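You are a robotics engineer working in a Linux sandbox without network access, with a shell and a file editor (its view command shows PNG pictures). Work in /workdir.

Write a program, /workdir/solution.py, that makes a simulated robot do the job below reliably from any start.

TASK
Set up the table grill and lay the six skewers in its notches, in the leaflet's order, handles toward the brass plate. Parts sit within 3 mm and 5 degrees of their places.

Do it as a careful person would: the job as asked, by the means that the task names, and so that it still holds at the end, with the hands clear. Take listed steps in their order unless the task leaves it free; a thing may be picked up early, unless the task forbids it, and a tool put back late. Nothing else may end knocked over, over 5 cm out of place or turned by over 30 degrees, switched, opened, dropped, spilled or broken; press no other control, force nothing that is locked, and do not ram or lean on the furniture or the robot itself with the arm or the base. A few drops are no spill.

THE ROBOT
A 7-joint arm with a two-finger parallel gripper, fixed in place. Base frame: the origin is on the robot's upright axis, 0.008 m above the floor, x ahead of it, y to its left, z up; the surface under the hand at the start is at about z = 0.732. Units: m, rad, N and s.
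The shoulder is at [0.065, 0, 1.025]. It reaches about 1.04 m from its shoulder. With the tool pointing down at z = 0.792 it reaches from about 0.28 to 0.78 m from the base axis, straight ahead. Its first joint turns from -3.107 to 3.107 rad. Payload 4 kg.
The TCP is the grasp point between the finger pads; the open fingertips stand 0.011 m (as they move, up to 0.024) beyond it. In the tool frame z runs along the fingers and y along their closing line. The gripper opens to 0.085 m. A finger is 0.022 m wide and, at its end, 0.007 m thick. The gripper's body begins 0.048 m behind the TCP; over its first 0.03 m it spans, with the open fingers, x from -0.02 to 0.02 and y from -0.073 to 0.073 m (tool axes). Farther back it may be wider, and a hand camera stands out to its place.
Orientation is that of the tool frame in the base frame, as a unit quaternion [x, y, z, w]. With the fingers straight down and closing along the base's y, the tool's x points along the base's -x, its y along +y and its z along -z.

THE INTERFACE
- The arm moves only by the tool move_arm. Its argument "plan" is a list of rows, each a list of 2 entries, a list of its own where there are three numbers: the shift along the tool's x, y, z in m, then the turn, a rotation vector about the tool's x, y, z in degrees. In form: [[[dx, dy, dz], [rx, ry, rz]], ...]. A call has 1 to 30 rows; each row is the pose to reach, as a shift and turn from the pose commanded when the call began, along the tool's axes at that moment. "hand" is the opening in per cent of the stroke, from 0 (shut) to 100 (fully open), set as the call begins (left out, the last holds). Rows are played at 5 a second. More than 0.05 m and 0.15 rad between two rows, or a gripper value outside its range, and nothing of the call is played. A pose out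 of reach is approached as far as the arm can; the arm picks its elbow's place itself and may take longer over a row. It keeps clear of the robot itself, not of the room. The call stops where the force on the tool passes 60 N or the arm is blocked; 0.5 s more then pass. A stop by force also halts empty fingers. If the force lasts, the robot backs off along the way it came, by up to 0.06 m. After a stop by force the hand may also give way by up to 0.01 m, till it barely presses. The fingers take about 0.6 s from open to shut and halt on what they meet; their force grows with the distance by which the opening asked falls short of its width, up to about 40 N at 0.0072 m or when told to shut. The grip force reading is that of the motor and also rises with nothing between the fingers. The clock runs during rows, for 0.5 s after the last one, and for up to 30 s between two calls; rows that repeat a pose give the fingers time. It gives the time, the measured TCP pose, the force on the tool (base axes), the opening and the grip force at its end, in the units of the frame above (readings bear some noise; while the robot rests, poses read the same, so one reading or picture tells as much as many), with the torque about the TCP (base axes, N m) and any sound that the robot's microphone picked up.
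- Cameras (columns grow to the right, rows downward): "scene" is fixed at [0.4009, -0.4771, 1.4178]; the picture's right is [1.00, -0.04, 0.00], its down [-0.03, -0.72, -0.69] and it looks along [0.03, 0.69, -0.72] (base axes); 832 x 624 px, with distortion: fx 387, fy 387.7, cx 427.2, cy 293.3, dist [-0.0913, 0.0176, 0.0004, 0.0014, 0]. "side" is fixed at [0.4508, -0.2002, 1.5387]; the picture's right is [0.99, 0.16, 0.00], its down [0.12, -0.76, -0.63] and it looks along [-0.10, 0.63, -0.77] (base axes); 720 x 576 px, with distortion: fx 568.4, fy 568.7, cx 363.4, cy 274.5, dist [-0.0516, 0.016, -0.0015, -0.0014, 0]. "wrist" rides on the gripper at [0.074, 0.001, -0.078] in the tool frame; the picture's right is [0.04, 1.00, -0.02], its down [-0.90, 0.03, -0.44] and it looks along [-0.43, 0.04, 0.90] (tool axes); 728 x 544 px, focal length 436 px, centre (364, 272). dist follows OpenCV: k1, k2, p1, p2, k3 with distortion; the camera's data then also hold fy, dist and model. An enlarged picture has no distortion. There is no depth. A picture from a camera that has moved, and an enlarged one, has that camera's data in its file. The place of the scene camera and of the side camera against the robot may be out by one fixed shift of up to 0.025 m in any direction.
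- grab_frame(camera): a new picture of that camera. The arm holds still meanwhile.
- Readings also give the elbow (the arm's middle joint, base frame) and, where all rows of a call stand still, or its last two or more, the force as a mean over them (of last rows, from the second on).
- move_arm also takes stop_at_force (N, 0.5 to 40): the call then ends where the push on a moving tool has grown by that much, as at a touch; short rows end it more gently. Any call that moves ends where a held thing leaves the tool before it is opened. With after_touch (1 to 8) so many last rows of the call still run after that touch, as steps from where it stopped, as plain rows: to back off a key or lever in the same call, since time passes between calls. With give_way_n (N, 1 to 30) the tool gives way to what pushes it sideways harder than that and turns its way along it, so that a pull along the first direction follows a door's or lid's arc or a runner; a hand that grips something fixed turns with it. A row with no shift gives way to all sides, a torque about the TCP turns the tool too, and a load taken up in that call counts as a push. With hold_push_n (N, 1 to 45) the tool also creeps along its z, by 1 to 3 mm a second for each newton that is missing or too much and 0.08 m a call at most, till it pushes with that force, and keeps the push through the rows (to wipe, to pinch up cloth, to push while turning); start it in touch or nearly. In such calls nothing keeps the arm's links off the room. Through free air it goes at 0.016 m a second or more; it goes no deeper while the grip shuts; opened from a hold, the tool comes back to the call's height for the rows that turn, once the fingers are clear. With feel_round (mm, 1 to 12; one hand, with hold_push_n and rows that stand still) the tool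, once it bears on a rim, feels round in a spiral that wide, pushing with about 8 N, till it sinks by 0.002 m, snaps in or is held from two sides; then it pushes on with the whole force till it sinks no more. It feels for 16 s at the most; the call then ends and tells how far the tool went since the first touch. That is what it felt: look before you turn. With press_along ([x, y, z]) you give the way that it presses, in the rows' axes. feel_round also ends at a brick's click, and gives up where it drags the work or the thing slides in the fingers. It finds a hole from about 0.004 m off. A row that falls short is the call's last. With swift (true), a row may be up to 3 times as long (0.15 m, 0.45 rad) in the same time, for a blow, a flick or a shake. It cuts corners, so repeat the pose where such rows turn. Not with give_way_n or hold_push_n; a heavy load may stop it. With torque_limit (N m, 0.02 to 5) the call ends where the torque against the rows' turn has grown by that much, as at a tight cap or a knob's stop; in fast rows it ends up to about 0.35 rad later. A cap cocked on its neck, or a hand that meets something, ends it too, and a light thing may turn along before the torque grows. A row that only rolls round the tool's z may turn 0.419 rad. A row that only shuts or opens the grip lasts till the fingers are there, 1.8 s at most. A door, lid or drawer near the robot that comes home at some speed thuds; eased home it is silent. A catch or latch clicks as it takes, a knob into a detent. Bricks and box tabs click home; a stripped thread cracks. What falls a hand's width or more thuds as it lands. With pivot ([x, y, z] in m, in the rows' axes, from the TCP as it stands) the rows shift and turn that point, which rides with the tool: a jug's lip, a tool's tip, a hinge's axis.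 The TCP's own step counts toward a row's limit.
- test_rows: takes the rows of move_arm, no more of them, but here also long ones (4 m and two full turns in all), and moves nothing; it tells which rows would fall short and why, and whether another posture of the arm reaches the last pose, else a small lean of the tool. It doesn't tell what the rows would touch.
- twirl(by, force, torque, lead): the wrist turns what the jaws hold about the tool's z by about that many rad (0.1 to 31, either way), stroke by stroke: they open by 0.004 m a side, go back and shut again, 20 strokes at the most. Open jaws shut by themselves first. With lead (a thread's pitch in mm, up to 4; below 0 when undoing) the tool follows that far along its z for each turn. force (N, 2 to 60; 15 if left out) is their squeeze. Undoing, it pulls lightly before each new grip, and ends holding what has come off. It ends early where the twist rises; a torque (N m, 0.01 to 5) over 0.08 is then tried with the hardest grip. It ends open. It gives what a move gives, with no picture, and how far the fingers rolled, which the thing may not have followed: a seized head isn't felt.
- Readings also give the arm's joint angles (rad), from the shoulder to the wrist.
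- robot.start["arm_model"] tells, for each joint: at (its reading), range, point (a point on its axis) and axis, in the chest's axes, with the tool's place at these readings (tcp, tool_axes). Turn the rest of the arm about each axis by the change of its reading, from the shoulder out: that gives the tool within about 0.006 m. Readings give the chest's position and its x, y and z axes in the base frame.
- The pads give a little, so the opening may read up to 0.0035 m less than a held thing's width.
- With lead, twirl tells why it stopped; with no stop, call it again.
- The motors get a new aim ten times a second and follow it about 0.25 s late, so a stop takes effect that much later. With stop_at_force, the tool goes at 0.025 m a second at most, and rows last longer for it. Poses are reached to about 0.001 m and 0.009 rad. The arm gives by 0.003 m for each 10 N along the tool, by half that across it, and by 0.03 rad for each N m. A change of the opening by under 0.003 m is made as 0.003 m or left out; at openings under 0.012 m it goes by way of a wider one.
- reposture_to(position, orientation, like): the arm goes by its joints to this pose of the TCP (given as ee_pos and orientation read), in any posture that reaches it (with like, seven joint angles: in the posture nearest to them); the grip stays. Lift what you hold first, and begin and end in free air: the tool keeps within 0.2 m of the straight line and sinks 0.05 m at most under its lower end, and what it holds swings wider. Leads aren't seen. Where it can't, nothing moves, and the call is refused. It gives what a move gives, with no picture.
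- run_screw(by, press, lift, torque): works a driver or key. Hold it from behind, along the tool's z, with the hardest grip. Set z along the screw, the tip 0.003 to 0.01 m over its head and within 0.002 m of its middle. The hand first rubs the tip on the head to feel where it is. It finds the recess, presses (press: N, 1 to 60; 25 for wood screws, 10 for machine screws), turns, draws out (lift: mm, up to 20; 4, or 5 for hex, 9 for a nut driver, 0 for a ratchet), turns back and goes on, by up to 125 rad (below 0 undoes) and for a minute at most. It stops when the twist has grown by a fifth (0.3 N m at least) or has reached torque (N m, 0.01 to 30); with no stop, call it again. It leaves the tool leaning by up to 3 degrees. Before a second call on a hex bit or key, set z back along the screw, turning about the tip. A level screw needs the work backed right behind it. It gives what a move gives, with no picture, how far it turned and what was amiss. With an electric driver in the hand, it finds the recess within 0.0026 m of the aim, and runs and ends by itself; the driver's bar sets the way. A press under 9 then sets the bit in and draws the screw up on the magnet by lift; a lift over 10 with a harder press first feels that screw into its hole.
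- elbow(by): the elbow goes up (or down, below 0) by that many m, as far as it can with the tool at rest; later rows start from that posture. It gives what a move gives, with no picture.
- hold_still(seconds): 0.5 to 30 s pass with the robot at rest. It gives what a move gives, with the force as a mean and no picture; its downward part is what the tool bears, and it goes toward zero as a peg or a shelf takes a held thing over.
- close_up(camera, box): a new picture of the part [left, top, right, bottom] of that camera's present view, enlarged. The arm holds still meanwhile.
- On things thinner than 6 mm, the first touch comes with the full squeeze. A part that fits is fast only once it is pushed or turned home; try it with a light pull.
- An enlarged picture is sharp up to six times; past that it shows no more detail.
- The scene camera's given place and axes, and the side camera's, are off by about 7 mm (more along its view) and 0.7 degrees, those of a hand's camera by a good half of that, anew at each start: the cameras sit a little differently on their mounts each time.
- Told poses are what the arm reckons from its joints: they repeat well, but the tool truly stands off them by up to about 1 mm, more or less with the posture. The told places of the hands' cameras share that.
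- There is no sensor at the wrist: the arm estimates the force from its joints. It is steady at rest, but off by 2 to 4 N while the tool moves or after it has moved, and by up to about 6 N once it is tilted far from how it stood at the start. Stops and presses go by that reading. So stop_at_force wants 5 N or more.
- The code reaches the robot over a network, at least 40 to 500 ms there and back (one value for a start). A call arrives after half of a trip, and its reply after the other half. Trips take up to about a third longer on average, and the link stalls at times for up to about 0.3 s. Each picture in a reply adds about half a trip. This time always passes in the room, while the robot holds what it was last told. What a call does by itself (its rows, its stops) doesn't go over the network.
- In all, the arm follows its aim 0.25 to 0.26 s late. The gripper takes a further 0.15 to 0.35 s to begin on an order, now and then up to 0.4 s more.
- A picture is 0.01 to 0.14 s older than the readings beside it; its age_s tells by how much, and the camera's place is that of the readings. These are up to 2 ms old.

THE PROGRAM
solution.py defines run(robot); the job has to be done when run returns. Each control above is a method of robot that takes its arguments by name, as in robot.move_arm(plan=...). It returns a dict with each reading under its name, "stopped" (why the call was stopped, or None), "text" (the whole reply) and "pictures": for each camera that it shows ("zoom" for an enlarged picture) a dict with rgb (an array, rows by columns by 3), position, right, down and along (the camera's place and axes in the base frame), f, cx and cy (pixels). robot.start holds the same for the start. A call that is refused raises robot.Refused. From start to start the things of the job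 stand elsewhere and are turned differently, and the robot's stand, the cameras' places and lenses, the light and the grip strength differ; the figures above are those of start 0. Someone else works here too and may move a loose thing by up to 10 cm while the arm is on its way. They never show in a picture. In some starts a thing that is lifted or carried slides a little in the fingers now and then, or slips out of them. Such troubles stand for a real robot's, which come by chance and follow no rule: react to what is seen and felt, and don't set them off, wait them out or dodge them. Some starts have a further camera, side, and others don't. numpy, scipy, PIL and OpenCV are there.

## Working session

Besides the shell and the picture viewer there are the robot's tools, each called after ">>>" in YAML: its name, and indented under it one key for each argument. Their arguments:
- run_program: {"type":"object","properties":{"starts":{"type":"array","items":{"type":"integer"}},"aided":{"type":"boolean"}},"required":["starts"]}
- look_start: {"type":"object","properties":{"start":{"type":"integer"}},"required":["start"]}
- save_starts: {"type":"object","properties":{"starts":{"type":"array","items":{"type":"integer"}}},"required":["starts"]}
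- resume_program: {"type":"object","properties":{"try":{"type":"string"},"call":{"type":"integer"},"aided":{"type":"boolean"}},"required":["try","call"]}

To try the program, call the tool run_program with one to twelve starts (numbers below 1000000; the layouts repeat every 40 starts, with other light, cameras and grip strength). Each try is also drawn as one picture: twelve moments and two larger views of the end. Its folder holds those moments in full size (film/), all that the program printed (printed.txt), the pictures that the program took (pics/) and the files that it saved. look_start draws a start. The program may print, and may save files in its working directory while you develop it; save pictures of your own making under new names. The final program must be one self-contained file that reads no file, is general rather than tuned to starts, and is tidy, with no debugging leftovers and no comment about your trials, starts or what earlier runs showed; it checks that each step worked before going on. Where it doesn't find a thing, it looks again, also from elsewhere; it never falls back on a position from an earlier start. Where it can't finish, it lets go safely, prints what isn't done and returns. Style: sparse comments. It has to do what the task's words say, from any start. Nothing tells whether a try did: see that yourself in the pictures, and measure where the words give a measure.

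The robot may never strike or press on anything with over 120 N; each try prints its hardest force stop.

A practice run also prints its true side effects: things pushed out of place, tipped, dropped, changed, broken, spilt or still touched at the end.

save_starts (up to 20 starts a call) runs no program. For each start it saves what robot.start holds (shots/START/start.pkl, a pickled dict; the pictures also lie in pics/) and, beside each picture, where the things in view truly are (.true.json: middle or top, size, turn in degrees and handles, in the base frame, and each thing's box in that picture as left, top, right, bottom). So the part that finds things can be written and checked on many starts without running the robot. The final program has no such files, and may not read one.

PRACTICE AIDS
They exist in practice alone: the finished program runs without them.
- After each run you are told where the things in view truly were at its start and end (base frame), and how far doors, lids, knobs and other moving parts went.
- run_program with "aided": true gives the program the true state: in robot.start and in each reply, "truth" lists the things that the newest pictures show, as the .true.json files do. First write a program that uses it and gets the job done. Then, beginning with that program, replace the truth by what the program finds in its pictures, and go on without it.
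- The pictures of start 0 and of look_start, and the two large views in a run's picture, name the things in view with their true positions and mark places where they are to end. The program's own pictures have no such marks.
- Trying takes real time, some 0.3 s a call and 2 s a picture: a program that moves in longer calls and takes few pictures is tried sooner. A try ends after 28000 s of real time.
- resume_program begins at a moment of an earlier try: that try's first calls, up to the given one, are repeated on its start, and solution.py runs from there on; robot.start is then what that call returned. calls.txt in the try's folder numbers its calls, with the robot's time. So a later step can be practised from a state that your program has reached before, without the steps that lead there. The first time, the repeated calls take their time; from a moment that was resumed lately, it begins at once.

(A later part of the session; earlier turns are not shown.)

```bash
cd /workdir && cat src/30_detect.py src/40_arm.py
```

```text
# ---------------------------------------------------------------- searching a picture for a shape

FLAT = (20, 20, 0, 0, 0, 10, 0)
FOOD_SPOTS = np.array([(x, y, 5) for x in range(-32, 33, 2) for y in (-4, 0, 4)])


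class Palette:
    """The tones of white and of the table top under this light."""

    def __init__(self, views, table):
        grid = np.stack(np.meshgrid(*[np.arange(-1, 1, 0.008)] * 2, [table]), -1).reshape(-1, 1, 3)
        grid = grid[np.abs(np.hypot(grid[:, 0, 0], grid[:, 0, 1]) - 0.62) < 0.2][::2]
        tones = np.vstack([sample(cv2.blur(v.tones, (5, 5)), v.project(grid))[v.shows(grid)] for v in views])
        tones = tones[tones[:, 0] < np.log(250)]
        bright = tones[tones[:, 0] > np.percentile(tones[:, 0], 75)]
        warmth = bright[:, 1:].sum(1)
        self.white = np.median(bright[warmth <= np.percentile(warmth, 30)], axis=0)
        warm = (tones - self.white)[:, 1:].sum(1) > 0.25
        self.wood = np.median(tones[warm] if warm.any() else tones, axis=0)

    def likeness(self, tone, tones):
        colour, wood = (tones - self.white)[..., 1:], (self.wood - self.white)[1:]
        if tone == "food":
            beyond = colour - np.clip(colour @ wood / (wood @ wood), 0, 1)[..., None] * wood
            return np.clip(np.linalg.norm(beyond, axis=-1) / 0.25 - 0.3, 0, 1)
        grey = np.clip(1.5 - 1.6 * np.linalg.norm(colour, axis=-1) / np.linalg.norm(wood), 0, 1)
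        return grey if tone == "grey" else grey * np.clip((self.wood[0] + 0.35 - tones[..., 0]) / 0.35, 0, 1)

    def food(self, view, points):
        """Which food shows at these points, by the vote of their hues."""
        colour = (sample(cv2.blur(view.tones, (3, 3)), view.project(points)) - self.white)[view.shows(points), 1:]
        hue = np.arctan2(colour[:, 1], colour[:, 0])[np.linalg.norm(colour, axis=1) > 0.25] / DEG
        votes = {"mince": np.sum((hue > -25) & (hue < 38)), "chicken": np.sum((hue > 48) & (hue < 95)),
                 "pepper": np.sum(hue > 105)}
        kind = max(votes, key=votes.get)
        return kind if votes[kind] > 0.3 * max(len(colour), 10) else None


def edge_maps(tones, shown):
    """Edge directions, as the cosine and sine of the doubled angle."""
    dx, dy = (cv2.Sobel(tones, -1, i, 1 - i, scale=1 / 8) for i in (1, 0))
    power = (dx * dx + dy * dy).sum(2) + 0.05 ** 2
    return [(dx * dx - dy * dy).sum(2) / power * shown, 2 * (dx * dy).sum(2) / power * shown]


def plane_maps(view, palette, tone, grid):
    """Edge directions and a tone on a grid of points, at half the grid's resolution."""
    pixels = view.project(grid)
    tones = cv2.GaussianBlur(sample(view.tones, pixels), (0, 0), 0.8)
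    shown = cv2.erode(sample(view.clear, pixels), np.ones((3, 3)))
    maps = [m - 0.7 * cv2.blur(m, (21, 21)) for m in edge_maps(tones, shown)]
    maps.append((palette.likeness(tone, tones) - 0.3) * shown)
    return [cv2.GaussianBlur(m.astype(np.float32), (0, 0), 1.2)[::2, ::2] for m in maps]


def templates(shape, scale, yaw, cell, size):
    """The counterparts of plane_maps for each level of a shape, wrapped round the origin."""
    spin = frame(turn=UP * yaw)[:2, :2]

    def stamp(points, values):
        image = np.zeros(size, np.float32)
        at = np.round(points @ spin.T * scale / cell).astype(int)
        np.add.at(image, (at[:, 1] % size[0], at[:, 0] % size[1]), values)
        return image

    doubled = 2 * (np.arctan2(shape.tangents[:, 1], shape.tangents[:, 0]) + yaw) + np.pi
    on_level = [np.abs(shape.points[:, 2] - level * MM) < 0.1 * MM for level in shape.levels]
    weights = shape.weights / shape.weights[np.any(on_level, axis=0)].sum()
    outline = (shape.points + np.cross(shape.tangents, UP) * shape.radius[:, None])[:, :2]
    images = [stamp(outline[on], (weights * wave(doubled))[on]) for on in on_level for wave in (np.cos, np.sin)]
    pitch = 0.7 * cell / scale / MM
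    spots = np.stack(np.meshgrid(np.arange(-160, 160, pitch), np.arange(-90, 90, pitch)), -1).reshape(-1, 2)
    sign = np.zeros(len(spots))
    for low, high, half, value in shape.patches[::-1]:
        sign[(spots[:, 0] > low) & (spots[:, 0] < high) & (np.abs(spots[:, 1]) < half)] = value
    values = 0.4 * ((sign > 0) / (sign > 0).sum() - (sign < 0) / (sign < 0).sum())
    return images + [stamp(spots[sign != 0] * MM, values[sign != 0])]


def search(view, palette, shape, plane, scales, count, radius=0.6, cell=2.5 * MM, yaws=None):
    """The likeliest poses of a shape that lies on a plane, within a radius of the plane's origin."""
    coarse = np.stack(np.meshgrid(*[np.linspace(-radius, radius, 41)] * 2, [0]), -1)[:, :, 0]
    shown = coarse[view.shows(apply(plane, coarse))]
    if len(shown) < 20:
        return []
    low, high = shown.min(0) - radius / 20, shown.max(0) + radius / 20
    xs, ys = (np.arange(low[i], high[i], cell / 2) for i in (0, 1))
    layers = [plane_maps(view, palette, shape.tone,
                         apply(plane, np.stack(np.meshgrid(xs, ys, [level * MM * np.mean(scales)]), -1)[:, :, 0]))
              for level in shape.levels]
    maps = [m for layer in layers for m in layer[:2]] + [layers[0][2]]
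    rows, cols = maps[0].shape
    size = [fft.next_fast_len(n + int(0.16 * max(scales) / cell), True) for n in (rows, cols)]
    spectra = fft.rfft2(np.array(maps), size)
    options = list(itertools.product(scales, np.arange(0, shape.turns, 3) * DEG if yaws is None else yaws))
    best, choice = np.full((rows, cols), -1.0), np.zeros((rows, cols), int)
    for i, (scale, yaw) in enumerate(options):
        pattern = fft.rfft2(np.array(templates(shape, scale, yaw, cell, size)))
        score = fft.irfft2((spectra * pattern.conj()).sum(0), size)[:rows, :cols]
        choice[score > best] = i
        best = np.maximum(best, score)
    peaks = np.argwhere(best == ndimage.maximum_filter(best, 9))
    found = []
    for row, col in sorted(peaks, key=lambda at: -best[at[0], at[1]])[:count]:
        scale, yaw = options[choice[row, col]]
        found.append(Thing(shape, plane @ frame((xs[2 * col], ys[2 * row], 0), UP * yaw), scale, best[row, col]))
    return found


def hunt(views, palette, guesses, leeway):
    """Search widely round some guesses of a thing's pose, in ever smaller random steps."""
    thing, shape, random = guesses[0], guesses[0].shape, np.random.default_rng(0)
    poses = np.array([guess.pose for guess in guesses])
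    spine = np.linspace(*shape.patches[0][:2], 9)[:, None] * MM * thing.scale
    maps = [np.dstack([*edge_maps(cv2.GaussianBlur(view.tones, (0, 0), 0.8), view.clear),
                       palette.likeness(shape.tone, view.tones) * view.clear]).astype(np.float32) for view in views]
    for share, blur in ((1, 5), (0.5, 3.5), (0.25, 2.5), (0.12, 1.8), (0.06, 1.2)):
        steps = random.normal(size=(2500, 7)) * leeway * LEEWAY_UNITS * share
        poses = np.vstack([poses, random.choice(poses, len(steps)) @ frame(steps[:, :3], steps[:, 3:6])])
        score = np.zeros(len(poses))
        for view, image in zip(views, maps):
            image = cv2.GaussianBlur(image, (0, 0), blur)
            _, pixels, along = outline(view, thing, poses)
            found, x, y = sample(image, pixels), along[..., 0], along[..., 1]
            agree = np.tanh(0.7 * blur * (found[..., 0] * (y * y - x * x) - found[..., 1] * 2 * x * y))
            tone = sample(image, view.project(poses[:, None, :3, 3] + spine * poses[:, None, :3, 0]))[..., 2]
            score += np.average(agree, 1, shape.weights) + 0.3 * tone.mean(1)
        poses = poses[np.argsort(-score)[:40]]
    return best_seen(fit(views, thing.at(pose), leeway / 3) for pose in poses[:24:4])


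def best_seen(things):
    return max(things, key=lambda thing: thing.support * min(thing.seen, 0.6) ** 0.5, default=None)


def fit_lengthwise(views, guess, leeway):
    """Few edges tell where a long part lies along its length, so the fit begins at several places."""
    return best_seen(fit(views, guess.at(guess.pose @ frame((x * MM, 0, 0))), leeway) for x in either_way(4, 8, 12))

# ---------------------------------------------------------------- the arm

DOWN = np.diag([1.0, -1.0, -1.0, 1.0])
FOLDED = 0.255


def split(pose):
    """A tool's orientation as a yaw, and a lean about a level axis that turns with the yaw."""
    upright = pose @ DOWN
    _, _, z, w = Rotation.from_matrix(upright[:3, :3]).as_quat()
    yaw = 2 * np.arctan2(z, w)
    return yaw, turn_of(frame(turn=-UP * yaw) @ upright)


class Arm:
    def __init__(self, robot):
        self.robot, self.correction, self.held_width = robot, None, None
        start, model = robot.start, robot.start["arm_model"]
        joints = np.array(model["point"])
        self.shoulder = np.array(start["chest position"]) + [*joints[0, :2], joints[1, 2]]
        self.upper_arm, self.forearm = np.linalg.norm(joints[3] - joints[1]), np.linalg.norm(joints[5] - joints[3])
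        self.hand_length, self.most_bend = np.linalg.norm(model["tcp"] - joints[5]), model["range"][5][1] - 3 * DEG
        self.note(start)
        self.aim = self.pose
        self.mount = inverse(self.pose) @ camera_pose(start["pictures"]["wrist"])

    def note(self, reply):
        self.pose = frame(reply["ee_pos"], Rotation.from_quat(reply["orientation"]).as_rotvec())
        self.opening, self.squeeze = reply["width"], reply["gripper_force"]
        self.joints = reply["joint angles"]

    def rest(self):
        self.note(self.robot.hold_still(seconds=0.5))

    def look(self):
        """Pictures are older than the readings, so the arm comes to rest first."""
        self.rest()
        picture = self.robot.grab_frame(camera="wrist")["pictures"]["wrist"]
        return View(picture, self.pose, self.opening, self.correction)

    def polar(self, point):
        x, y = (point - self.shoulder)[:2]
        return np.hypot(x, y), np.arctan2(y, x)

    def wrist(self, pose):
        return pose[:3, 3] - self.hand_length * pose[:3, 2]

    def spare_reach(self, pose):
        """About how much farther out the arm could hold this pose, for its length and its wrist's bend."""
        line = self.wrist(pose) - self.shoulder
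        span = np.linalg.norm(line)
        cosine = (span ** 2 + self.forearm ** 2 - self.upper_arm ** 2) / (2 * span * self.forearm)
        slope = np.arcsin(line[2] / span) - np.arccos(np.clip(cosine, -1, 1))
        bend = np.arccos(np.clip((np.cos(slope) * unit(line * [1, 1, 0]) + np.sin(slope) * UP) @ pose[:3, 2], -1, 1))
        return min(self.upper_arm + self.forearm - 4 * MM - span, 0.1 * (self.most_bend - bend))

    def twist(self, pose):
        """About what the last joint reads at this pose: nought with the camera on the far side."""
        return wrap(split(pose)[0] - self.polar(self.wrist(pose))[1])

    def facing(self, point, twist, lean):
        """A tool orientation for working at a point, with the fingers leaning away from the robot."""
        azimuth = self.polar(point)[1]
        return frame(turn=heading(azimuth - np.pi / 2) * lean) @ frame(turn=UP * (azimuth + twist)) @ DOWN

    def with_camera_at(self, eye, orientation, spare=0.012):
        return self.within_reach(frame(eye - (orientation @ self.mount)[:3, 3]) @ orientation, spare)

    def within_reach(self, pose, spare=0.0):
        """The pose, shifted toward the robot or away from it as far as need be."""
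        inward = -heading(self.polar(self.wrist(pose))[1])
        for _ in range(30):
            too_far = spare - self.spare_reach(pose)
            too_near = spare + FOLDED - np.linalg.norm(self.wrist(pose) - self.shoulder)
            if max(too_far, too_near) < 0.05 * MM:
                break
            pose = frame(inward * (-too_near if too_near > 0 else 0.7 * too_far)) @ pose
        return pose

    def play(self, poses, **options):
        """Run through these poses; tells why the arm stopped short, if it did."""
        for first in range(0, len(poses), 30):
            chunk = poses[first:first + 30]
            plan = [[step[:3, 3].tolist(), (turn_of(step) / DEG).tolist()] for step in inverse(self.aim) @ chunk]
            try:
                reply = self.robot.move_arm(plan=plan, **options)
            except self.robot.Refused as refusal:
                raise Trouble(f"a move was refused ({refusal})") from refusal
            self.note(reply)
            shift, turn = apart(self.pose, chunk[-1])
            fell_short = "out of reach" in reply["text"] or shift > 8 * MM or turn > 3 * DEG
            stopped = reply["stopped"] or ("out of reach" if fell_short else None)
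            self.aim = self.pose if stopped else chunk[-1]
            if self.held_width and not self.feels(self.held_width, 6):
                self.held_width = None
                raise Trouble("it slipped out of the fingers")
            if stopped:
                return stopped
        return None

    def feels(self, width, readings):
        """Whether the fingers press on something of about this width."""
        for _ in range(readings):
            if self.opening > width / 3 and self.squeeze > 0.45:
                return True
            self.rest()
        return False

    @staticmethod
    def line(start, end, stride=0.035, swing=0.12):
        shift, turn = apart(start, end)
        count = max(1, int(np.ceil(max(shift / stride, turn / swing))))
        step = inverse(start) @ end
        return [start @ frame(step[:3, 3] * i / count, turn_of(step) * i / count) for i in range(1, count + 1)]

    def move(self, target, stride=0.035, **options):
        return self.play(self.line(self.aim, target, stride), **options)

    def route(self, target, height, radius):
        """Go up to a height, draw in to a radius, swing round the base, and come down on the target."""
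        def state(pose, twist):
            distance, azimuth = self.polar(pose[:3, 3])
            yaw, lean = split(pose)
            return np.array([distance, azimuth, pose[2, 3], twist + wrap(yaw - azimuth - twist), *lean])

        def pose_at(s):
            place = [*(self.shoulder + s[0] * heading(s[1]))[:2], s[2]]
            return self.within_reach(frame(place, UP * (s[1] + s[3])) @ frame(turn=s[4:]) @ DOWN)

        start = state(self.aim, self.joints[6] + wrap(self.twist(self.aim) - self.joints[6]))
        end = state(target, self.twist(target))
        if abs(end[3] - start[3]) > 340 * DEG and abs(self.twist(target)) > 172 * DEG:
            end[3] = start[3] + wrap(end[3] - start[3])
        corners = [start, start.copy(), start.copy(), end.copy(), end.copy(), end]
        for corner in corners[1:5]:
            corner[2] = max(corner[2], height)
        if abs(end[3] - start[3]) > 30 * DEG or abs(end[1] - start[1]) > 10 * DEG:
            for corner in corners[2:4]:
                corner[0] = min(corner[0], radius + 0.7 * (corner[2] - height))
        poses = [self.aim]
        for a, b in zip(corners, corners[1:]):
            count = int(np.ceil(np.linalg.norm((b - a) / [0.035, 0.06, 0.035, 0.115, 0.1, 0.1, 0.1]) - 1e-6))
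            for i in range(1, count + 1):
                poses += self.line(poses[-1], pose_at(a + (b - a) * i / count), 0.048, 0.145)
        return poses[1:] + self.line(poses[-1], target)

    def settle(self, target, points, tolerance):
        """Correct the aim until these points, fixed to the tool, stand where the target puts them."""
        for _ in range(3):
            if np.linalg.norm((apply(self.pose, points) - apply(target, points))[:, :2], axis=1).max() < tolerance:
                break
            error = inverse(self.pose) @ target
            self.move(self.aim @ frame(0.7 * error[:3, 3], 0.7 * turn_of(error)))

    def grip(self, opening):
        self.play([self.aim], hand=float(np.clip(100 * opening / STROKE, 0, 100)))

    def release(self, opening):
        self.held_width = None
        for _ in range(3):
            self.grip(opening)
            if self.opening > opening - 2.5 * MM:
                return
        raise Trouble("the fingers did not open")

    def unfold(self):
        """Take an elbow-up posture that leaves the last joint half a turn each way."""
        here = np.clip(self.polar(self.pose[:3, 3])[1], -80 * DEG, 80 * DEG)
        for share, (radius, rise) in itertools.product((1, 0.7, 0.4), ((0.48, 0.15), (0.55, 0.2))):
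            azimuth = share * here
            place = self.shoulder + radius * heading(azimuth) + rise * UP
            target = frame(place) @ self.facing(place, 0, 20 * DEG)
            try:
                reply = self.robot.reposture_to(position=place.tolist(), like=[azimuth, 0.2, 0, 1.3, 0, 1.2, 0],
                                                orientation=Rotation.from_matrix(target[:3, :3]).as_quat().tolist())
            except self.robot.Refused:
                continue
            self.note(reply)
            self.aim = self.pose if reply["stopped"] else target
            return
        raise Trouble("the arm found no way into its working posture")
```

```bash
cd /workdir && cat src/50_scene.py src/60_grasp.py
```

```text
# ---------------------------------------------------------------- what stands where

USUAL_TABLE = 0.735
CLEAR = 0.135
SIZES = (0.89, 0.93, 0.97, 1.01, 1.05)
SURE = {"grill": 0.55, "basket": 0.75, "rail": 0.72, "skewer": 0.55}
RESTING_HEIGHTS = {BASKET: (0,), RAIL: (0,), FALLEN_RAIL: (7,), SKEWER: (PLATE_FLOOR + FOOD_R, FOOD_R)}


def fit_plane(points):
    """The leaning plane that holds most of the points; x is level, z points up and out."""
    trios = points[np.random.default_rng(0).integers(len(points), size=(3, 3000))]
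    normals = unit(np.cross(trios[1] - trios[0], trios[2] - trios[0]))
    near = np.abs(normals @ points.T - (normals * trios[0]).sum(1)[:, None]) < 2 * MM
    points = points[near[np.argmax(near.sum(1) * (np.abs(np.abs(normals[:, 2]) - 0.5) < 0.4))]]
    normal = np.linalg.svd(points - points.mean(0))[2][2]
    normal *= np.sign(normal[2])
    level, plane = unit(np.cross(UP, normal)), frame(points.mean(0))
    plane[:3, :3] = np.c_[level, np.cross(normal, level), normal]
    return plane


def coincide(a, b):
    return a.shape.name == b.shape.name and min(a.distance(b.place), b.distance(a.place)) < 3 * MM


def distinct(things):
    """Of things that would lie in one another, keep the best seen."""
    kept = []
    for thing in sorted(things, key=lambda t: -t.support * t.seen):
        if not any(coincide(thing, other) for other in kept):
            kept.append(thing)
    return kept


def freedom(shape, shift, turn):
    """Leeway in every way that shows in a shape's outline."""
    return shift, shift, shift, turn if shape is BASKET else 0, turn, turn, 0


class Scene:
    """The grill's frame has the brass plate on its -y side. A loose part without support is only a guess."""

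    def __init__(self, arm):
        self.arm, self.table, self.loose, self.placed, self.slack = arm, USUAL_TABLE, [], {}, 0.0
        self.grill = self.leaflet = self.palette = self.scale = None

    def obstacles(self, but=None):
        parts = [thing for thing in self.loose if thing.support and thing is not but]
        return [self.grill, self.leaflet, *self.placed.values(), *parts]

    def go(self, target, above=0.03, load=np.zeros((0, 3))):
        """Travel over the things on the table and round the leaflet, with a load of points in tool axes."""
        arm, points = self.arm, np.vstack([hand_points(STROKE), load])
        widest = arm.polar(self.grill.place)[0] + (0.02 if self.leaflet else -0.08) if self.grill else 0.5
        for _ in range(3):
            for radius in np.linspace(max(widest, 0.36), max(widest - 0.16, 0.36), 5):
                route = arm.route(target, self.table + CLEAR + above, radius)
                room = [self.leaflet.distance(apply(pose, points)).min() if self.leaflet else 1 for pose in route]
                if min(room) >= min(0.035, room[0], room[-1]):
                    break
            stopped = arm.play(route)
            if not stopped or apart(arm.pose, target)[0] < 5 * MM and apart(arm.pose, target)[1] < 3 * DEG:
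                return
            if "out of reach" not in stopped and "left the tool" not in stopped:
                break
            widest -= 0.05
        raise Trouble("the arm was stopped on its way")

    def look(self, tool):
        self.go(tool)
        if self.arm.opening < 0.9 * STROKE:
            self.arm.grip(STROKE)
        return self.arm.look()

    def look_from(self, eye, orientation):
        return self.look(self.arm.with_camera_at(eye, orientation))

    def look_twice(self, point, yaw, height):
        """Two views down on a point, from either side of a line with this yaw."""
        arm = self.arm
        radius, azimuth = arm.polar(point)
        lean = np.interp(radius, (0.32, 0.46), (0, 22 * DEG))
        orientation = frame(turn=UP * wrap(4 * (yaw - azimuth)) / 4) @ arm.facing(point, 0, lean)
        sight = (orientation @ arm.mount)[:3, 2]
        middle = arm.with_camera_at(point + height * sight / sight[2], orientation)
        tools = [frame(side * 0.06 * heading(yaw + np.pi / 2)) @ middle for side in (1, -1)]
        shift = max(((arm.within_reach(tool, 0.012) - tool)[:3, 3] for tool in tools), key=np.linalg.norm)
        return [self.look(frame(shift) @ tool) for tool in sorted(tools, key=lambda t: apart(t, arm.pose)[0])]

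    def overview(self, azimuth, radius):
        eye = np.array([*(self.arm.shoulder + radius * heading(azimuth))[:2], self.table + 0.52])
        return self.look_from(eye, self.arm.facing(eye, 0, 26 * DEG))

    def find_grill(self, shift):
        here, views, found = self.arm.polar(self.arm.pose[:3, 3])[1], [], []
        for azimuth in sorted(np.arange(-40, 111, 30) * DEG, key=lambda a: abs(a - here) + 0.6 * abs(a - 0.6)):
            view = self.overview(azimuth + 5 * shift, 0.5 - shift)
            views.append(view)
            self.palette = Palette(views, self.table)
            guesses = search(view, self.palette, GRILL, frame([*view.pose[:2, 3], self.table]), SIZES, 3)
            found += [fit([view], guess, (20, 20, 0, 0, 0, 10, 3)) for guess in guesses]
            self.grill = best_seen(thing for thing in found if thing.seen > 0.4)
            dbg('grill', [(round(g.support, 2), round(f.support, 2), round(f.seen, 2)) for g, f in zip(guesses, found[-3:])])
            if self.grill and self.grill.support > 0.78 and self.grill.seen > 0.6:
                break
        if not self.grill or self.grill.support < SURE["grill"]:
            raise Trouble("the grill was not found")

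    def survey(self):
        """Find and measure the grill, looking again from elsewhere if need be; gives the leaflet's order."""
        for shift in ((0, 0, 0), (0.02, 0.02, 0.04), (-0.03, -0.03, 0.02)):
            try:
                self.find_grill(shift[2])
                return self.measure(np.array(shift))
            except Trouble as trouble:
                print(f"Looking again: {trouble}.")
        raise Trouble("the grill and its leaflet could not be made out")

    def measure(self, shift):
        """Look at the grill from all round, to calibrate the camera and to read the leaflet."""
        arm, centre = self.arm, self.grill.place + shift
        radius, azimuth = arm.polar(centre)
        out, left = heading(azimuth), heading(azimuth + np.pi / 2)
        if self.grill.pose[:3, 1] @ out < 0:
            self.grill.pose = self.grill.pose @ HALF_TURN
        front = -self.grill.pose[:3, 1]
        askew = wrap(yaw_of(self.grill.pose) + np.pi / 2 - azimuth)
        side = -1 if askew > 0 else 1
        wide = [self.overview(azimuth + turn * DEG, radius - 0.04) for turn in (30, 0, -30)]
        stations = [(-90, 0, -0.1 * side * left + 0.33 * UP), (0, 12, 0.05 * out + 0.30 * UP),
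                    (90, 0, 0.1 * side * left + 0.33 * UP), (130, 15, -0.1 * out + 0.16 * side * left + 0.36 * UP),
                    (165, 12, -0.04 * out - 0.08 * left + 0.37 * UP), (165, 22, -0.14 * out + 0.04 * left + 0.31 * UP),
                    (min(165, 180 - abs(askew) / DEG), 5, 0.22 * front + 0.28 * UP)]
        near = [self.look_from(centre + offset, arm.facing(centre + offset, side * twist * DEG, lean * DEG))
                for twist, lean, offset in stations]
        arm.correction, points = calibrate(wide + near)
        self.palette = Palette(wide, self.table)
        guesses = [guess for rise in (-0.012, 0, 0.012, 0.024)
                   for guess in search(near[1], self.palette, GRILL, raised(self.grill.pose, rise), SIZES, 1, 0.22,
                                       yaws=np.arange(-4, 5, 2) * DEG)]
        fits = [fit(wide + near[:3], guess, (20, 20, 20, 0, 0, 10, 5), 6 * MM) for guess in guesses]
        self.grill = fit(near, max(fits, key=lambda t: t.support), (5, 5, 5, 0, 0, 2, 2), 2 * MM)
        self.table, self.scale = self.grill.place[2], self.grill.scale
        dbg('calib', len(points), (arm.correction * 1e3).round(1), [round(f.support, 2) for f in fits], chk(self.grill))
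        if self.grill.support < SURE["grill"]:
            raise Trouble("the grill could not be measured")
        if not self.brass_in_front(near[-1]):
            self.grill.pose = self.grill.pose @ HALF_TURN
        self.loose = distinct(t for view in wide for shape in (BASKET, RAIL, SKEWER) for t in self.spot(view, shape))
        dbg('loose', *[chk(t) for t in self.loose], sep='\n      ')
        return self.read_leaflet(near[3:], points)

    def brass_in_front(self, view):
        spots = self.grill.point([(x, -57, z) for x in range(-30, 31, 3) for z in range(30, 66, 3)])
        colour = sample(cv2.blur(view.tones, (3, 3)), view.project(spots)) - self.palette.white
        dbg('brass', np.mean(colour[:, 2] > 0.3), view.shows(spots).mean(), np.percentile(colour[:, 2], [10, 50, 75, 90]).round(2))
        return np.mean(colour[:, 2] > 0.3) > 0.15

    def read_leaflet(self, views, points):
        gap = self.grill.distance(points)
        points = points[(points[:, 2] > self.table + 0.015) & (gap > 0.02) & (gap < 0.45)]
        if len(points) < 12:
            raise Trouble("the leaflet was not found")
        plane = fit_plane(points)
        guesses = [guess for view in views for guess in search(view, self.palette, LEAFLET, plane,
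                                                               np.arange(0.34, 0.48, 0.008), 1, 0.35, 1.2 * MM, [0])]
        self.leaflet = max((fit(views, guess, (9, 9, 1, 0, 0, 2, 3), 2 * MM) for guess in guesses),
                           key=lambda t: t.support * t.seen)
        readings = [tuple(self.palette.food(view, self.leaflet.point(FOOD_SPOTS[:, [1, 0, 2]] * [1, 1, 0] + [x, 0, 0]))
                          for x in NOTCHES) for view in views]
        dbg('leaflet', [round(g.support, 2) for g in guesses], self.leaflet.support, self.leaflet.scale, [''.join(str(k)[0] for k in r) for r in readings])
        readings = [reading for reading in readings if all(reading)]
        if not readings or self.leaflet.support < 0.6:
            raise Trouble("the leaflet could not be read")
        return max(readings, key=readings.count)

    def level(self, point, millimetres, yaw=0.0):
        return frame([*point[:2], self.table + millimetres * MM * self.scale], UP * yaw)

    def kind_of(self, views, thing):
        if thing.shape is not SKEWER:
            return thing.kind
        spots = thing.point(FOOD_SPOTS)
        kinds = {self.palette.food(view, spots) for view in views if view.shows(spots).mean() > 0.3}
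        return kinds.pop() if len(kinds) == 1 else None

    def is_there(self, views, thing, slack=0.0):
        return (thing.support > SURE[thing.shape.name] - slack and thing.seen > 0.7
                and thing.kind and thing.kind == self.kind_of(views, thing))

    def candidates(self, view, shape, height, radius):
        guesses = search(view, self.palette, shape, self.level(view.pose[:3, 3], height), [self.scale],
                         10 if shape is SKEWER else 5, radius)
        for guess in guesses:
            guess.kind = self.kind_of([view], guess)
        return guesses

    def spot(self, view, shape, radius=0.6):
        """The parts of this shape that a view shows lying on the table or on a plate."""
        fits = [fit([view], guess, FLAT) for guess in self.candidates(view, shape, RESTING_HEIGHTS[shape][0], radius)
                if guess.kind and (guess.support > 0.4 or shape is not SKEWER)]
        return distinct(t for t in fits if self.is_there([view], t) and self.grill.distance(t.place) > 0)

    def refine(self, views, guess):
        """Fit a part as resting level on the table or a plate or, where that fits clearly worse, freely in space."""
        free = fit_lengthwise(views, guess, freedom(guess.shape, 5, 3))
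        rests = [self.level(free.place, height, yaw_of(free.pose)) for height in RESTING_HEIGHTS[free.shape]]
        rest = best_seen(fit(views, free.at(pose), FLAT) for pose in rests if apart(pose, free.pose)[0] < 0.02)
        if rest and rest.support > free.support - 0.06:
            return rest
        if free.shape is SKEWER:
            free.pose = free.pose @ frame(turn=(-np.arctan2(*free.pose[2, 1:3]), 0, 0))
        return free

    def has_room(self, thing):
        """Whether a part could lie there, on the table and outside the grill's walls and the placed parts."""
        return (np.vstack(thing.boxes())[:, 2].min() > self.table - 6 * MM and self.grill.distance(thing.place) > -3 * MM
                and not any(coincide(thing, other) for other in self.placed.values()))

    def seek(self, views, kind):
        """The loose parts of this kind in two views, however they lie."""
        found, eye = [], views[0].pose[:3, 3]
        for shape in {"basket": [BASKET], "rail": [RAIL, FALLEN_RAIL]}.get(kind, [SKEWER]):
            lowest = RESTING_HEIGHTS[shape][-1]
            for height in (lowest, lowest + 40, lowest + 80):
                for guess in [g for g in self.candidates(views[0], shape, height, 0.35) if g.kind == kind][:3]:
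                    thing = self.refine(views, guess)
                    if thing.support < SURE[shape.name] + 0.15:
                        rises = np.outer(np.linspace(-0.03, 0.03, 7), unit(eye - guess.place))
                        wide = hunt(views, self.palette, [guess.at(frame(rise) @ guess.pose @ turn) for rise in rises
                                                          for turn in (frame(), HALF_TURN)],
                                    np.multiply(freedom(shape, 5, 5), (2, 1, 1, 3, 4, 1, 0)))
                        thing = best_seen([thing, self.refine(views, wide)])
                    if self.is_there(views, thing, self.slack) and self.has_room(thing):
                        found.append(thing)
        dbg('seek', *[chk(t) for t in found], sep='\n      ')
        return distinct(found)

    def note(self, found):
        self.loose = found + [t for t in self.loose if not any(coincide(t, other) for other in found)]

    def examine(self, guess):
        """Look closely where a loose part should be; gives the parts of its kind that are there."""
        self.loose.remove(guess)
        views = self.look_twice(guess.point((-25 if guess.shape is SKEWER else 0, 0, 0)), yaw_of(guess.pose),
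                                0.27 if guess.support else 0.38)
        if guess.shape is not BASKET:
            self.note(self.spot(views[0], SKEWER if guess.shape is SKEWER else RAIL, 0.3))
        thing = self.refine(views, guess)
        dbg('examine', chk(thing))
        found = [thing] if self.is_there(views, thing, -0.05) else self.seek(views, guess.kind)
        self.note(found)
        return found

    def find(self, kind, near):
        """Yield the loose parts of this kind, the nearest to a point first; then search the whole table for more."""
        def nearness(thing):
            return np.linalg.norm(thing.place - near) * bool(thing.support)

        for guess in sorted((thing for thing in self.loose if thing.kind == kind), key=nearness):
            if guess in self.loose:
                yield from sorted(self.examine(guess), key=nearness)
        out = heading(self.arm.polar(self.grill.place)[1])
        for ahead, left in ((0, 0), (-0.18, 0), (-0.15, 0.3), (0.05, 0.3), (0.05, -0.3), (-0.15, -0.3),
                            (-0.1, -0.52), (-0.1, 0.52)):
            point = self.grill.place + ahead * out + left * np.cross(UP, out)
            views = self.look_twice(point, self.arm.polar(point)[1], 0.38)
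            found = self.seek(views, kind) or self.seek(views[::-1], kind)
            self.note(found)
            yield from sorted(found, key=nearness)
        self.slack = 0.08

    def look_at_grill(self):
        """Two views down on the grill, which is followed if it has been moved."""
        for height in (0.28, 0.4, 0.28):
            views = self.look_twice(self.grill.point((0, -25, RIM)), yaw_of(self.grill.pose) + np.pi / 2, height)
            grill = fit(views, self.grill, (3, 3, 0, 0, 0, 1, 0))
            dbg('grill', chk(grill))
            if grill.support > 0.65:
                self.grill = grill
                return views
            guesses = search(views[0], self.palette, self.grill.shape, self.grill.pose, [self.scale], 3, 0.3,
                             yaws=np.arange(-60, 61, 3) * DEG)
            grill = best_seen([grill] + [fit(views, guess, FLAT) for guess in guesses])
            if grill.support > SURE["grill"]:
                self.grill = grill
        if grill.support < SURE["grill"]:
            raise Trouble("the grill is not to be seen")
        return views


# ---------------------------------------------------------------- choosing a grasp

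# The fingers close along a part's y and reach down to a floor. In its own mm and degrees, best choices first.
Grip = namedtuple("Grip", "width middle floors spots plays leans rolls tilts")
LEANS = range(-24, 25, 6)
GRIPS = {BASKET: Grip(14, 36, (30,), (0,), (22,), LEANS, (0,), [(0, 0, 0)]),
         RAIL: Grip(14, 10, (4, 12), either_way(40), (20, 8), LEANS, either_way(8, 16),
                    [(angle, 0, 0) for angle in either_way(1.5, 3, 4, 5, 6)]),
         FALLEN_RAIL: Grip(26, 2, (-3, 0), either_way(40), (20, 8), LEANS, (0,),
                           [(angle, 0, 0) for angle in either_way(5)]),
         SKEWER: Grip(2 * FOOD_R, 0, (-7.5, -4), (-12, 0, -24, 12), (8, 4.5), range(-42, 43, 6), either_way(7, 14),
                      [(0, angle, 0) for angle in either_way(3, 6)])}
CORNER_GRIP = Grip(29, 13, (-6.5,), (0,), (9,), (0,), (50, -50), [(angle, 0, 0) for angle in either_way(4, 8, 12)[1:]])
HANDLE_GRIP = Grip(2 * HANDLE_R, 0, (-6, -3), (-92, -110), (12, 7), range(-36, 37, 6), either_way(7, 14), [])

# The tool's pose in the part's frame: as the fingers close, and once the part has lined up with their pads.
Grasp = namedtuple("Grasp", "cost hold settled pivot width opening grip")
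IMPOSSIBLE, CRAMPED = 100, 30


@functools.lru_cache(None)
def hand_points(opening):
    """Points on the fingers, the gripper's body and the camera, in tool axes."""
    points = [a + (b - a) * share for hull in finger_hulls(opening)
              for a, b in itertools.combinations(hull, 2) for share in np.linspace(0, 1, 5)]
    points += [radius * heading(a * DEG) + z * UP for a in range(0, 360, 45)
               for radius, z in ((0.042, -0.09), (0.05, -0.16), (0.055, -0.24), (0.06, -0.32))]
    points += itertools.product((-0.075, 0.1), (-0.045, 0, 0.045), (-0.07, -0.13))
    return np.unique(np.round(points, 4), axis=0)


def grasps(thing, grip):
    size = MM * thing.scale
    width = grip.width * size
    for yaw, floor, spot, lean, roll in itertools.product((0, 180), grip.floors, grip.spots, grip.leans, grip.rolls):
        pivot = np.array([spot, 0, grip.middle]) * size
        hold = frame(pivot, (0, lean * DEG, 0)) @ frame(turn=UP * yaw * DEG) @ DOWN
        rolled = frame(turn=(roll * DEG, 0, 0), pivot=pivot)
        corners = apply(rolled @ hold, [(x, y, fingertip(width)) for x in (-0.011, 0.011)
                                        for y in (-width / 2 - 2 * MM, width / 2 + 2 * MM)])
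        hold = drawn_back(hold, (corners[:, 2].min() - floor * size) / (rolled @ hold)[2, 2])
        cost = (lean / 30) ** 2 + (abs(roll) - abs(grip.rolls[0])) / 4 + abs(spot - grip.spots[0]) / 8
        cost += 3 * grip.floors.index(floor)
        for narrowed, play in enumerate(grip.plays):
            yield Grasp(cost + narrowed, rolled @ hold, rolled @ hold if grip is CORNER_GRIP else hold,
                        pivot, width, width + play * MM, grip)


def strain(arm, tool):
    """What a tool pose costs for want of reach and of play in the wrist, and for its slant."""
    spare = min(arm.spare_reach(tool), np.linalg.norm(arm.wrist(tool) - arm.shoulder) - FOLDED)
    if spare < 0:
        return IMPOSSIBLE
    return (np.interp(spare, (0, 0.004, 0.02), (5, 1.5, 0)) + 8 * (1 + tool[2, 2])
            + np.interp(abs(arm.twist(tool)) / DEG, (0, 160, 172, 180), (0, 0.3, 3, 8)))


def crowding(tool, opening, obstacles):
    """What a tool pose costs for want of room."""
    points = apply(tool, hand_points(opening))
    room = min(thing.distance(points).min() for thing in obstacles)
    return np.interp(room, (-0.006, -0.002, 0, 0.002, 0.006), (IMPOSSIBLE, CRAMPED, 10, 4, 0))


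def choose_tilt(arm, grasp, goal, entry, obstacles):
    """The cost of setting a part down at a goal, and the tool's pose for it: tilted a little where reach is short."""
    best = IMPOSSIBLE, None
    for tilt in grasp.grip.tilts:
        tool = goal @ frame(turn=np.multiply(tilt, DEG), pivot=grasp.pivot) @ grasp.settled
        cost = np.linalg.norm(tilt) * (0.4 if grasp.grip is CORNER_GRIP else 3)
        if cost < best[0]:
            cost += strain(arm, raised(tool, entry + 4 * MM))
        if cost < best[0]:
            cost += crowding(tool, grasp.opening, obstacles)
        if cost < best[0]:
            best = cost, tool
    return best


def choose_grasp(scene, thing, grip, goals=(), entry=0.0):
    """The best grasp, if any, for taking a part and setting it down at one of some goals, and that goal."""
    arm, obstacles = scene.arm, scene.obstacles(but=thing)
    ground = np.clip(np.vstack(thing.boxes())[:, 2].min() + MM, scene.table, scene.table + PLATE_RIM * MM * scene.scale)
    options = [(grasp.cost + max(strain(arm, drawn_back(thing.pose @ grasp.hold, back)) for back in (0, 0.01)), grasp)
               for grasp in grasps(thing, grip)]
    least, best = IMPOSSIBLE, (None, None)
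    for cost, grasp in sorted(options, key=lambda option: option[0]):
        tool = thing.pose @ grasp.hold
        if cost >= least or apply(tool, hand_points(grasp.opening))[:, 2].min() < ground - MM:
            continue
        cost += crowding(tool, grasp.opening, obstacles)
        for goal in goals or [None]:
            total = cost + (choose_tilt(arm, grasp, goal, entry, obstacles)[0] if goals and cost < least else 0)
            if total < least:
                least, best = total, (grasp._replace(cost=total), goal)
    dbg('grasp', *(['cost %.1f yaw %d' % (least, round(split(best[0].hold)[0] / DEG)), (np.arcsin(best[0].hold[:2, 2]) / DEG).round(), (best[0].hold[:3, 3] * 1e3).round(), round(best[0].opening * 1e3)] if best[0] else []))
    return best
```

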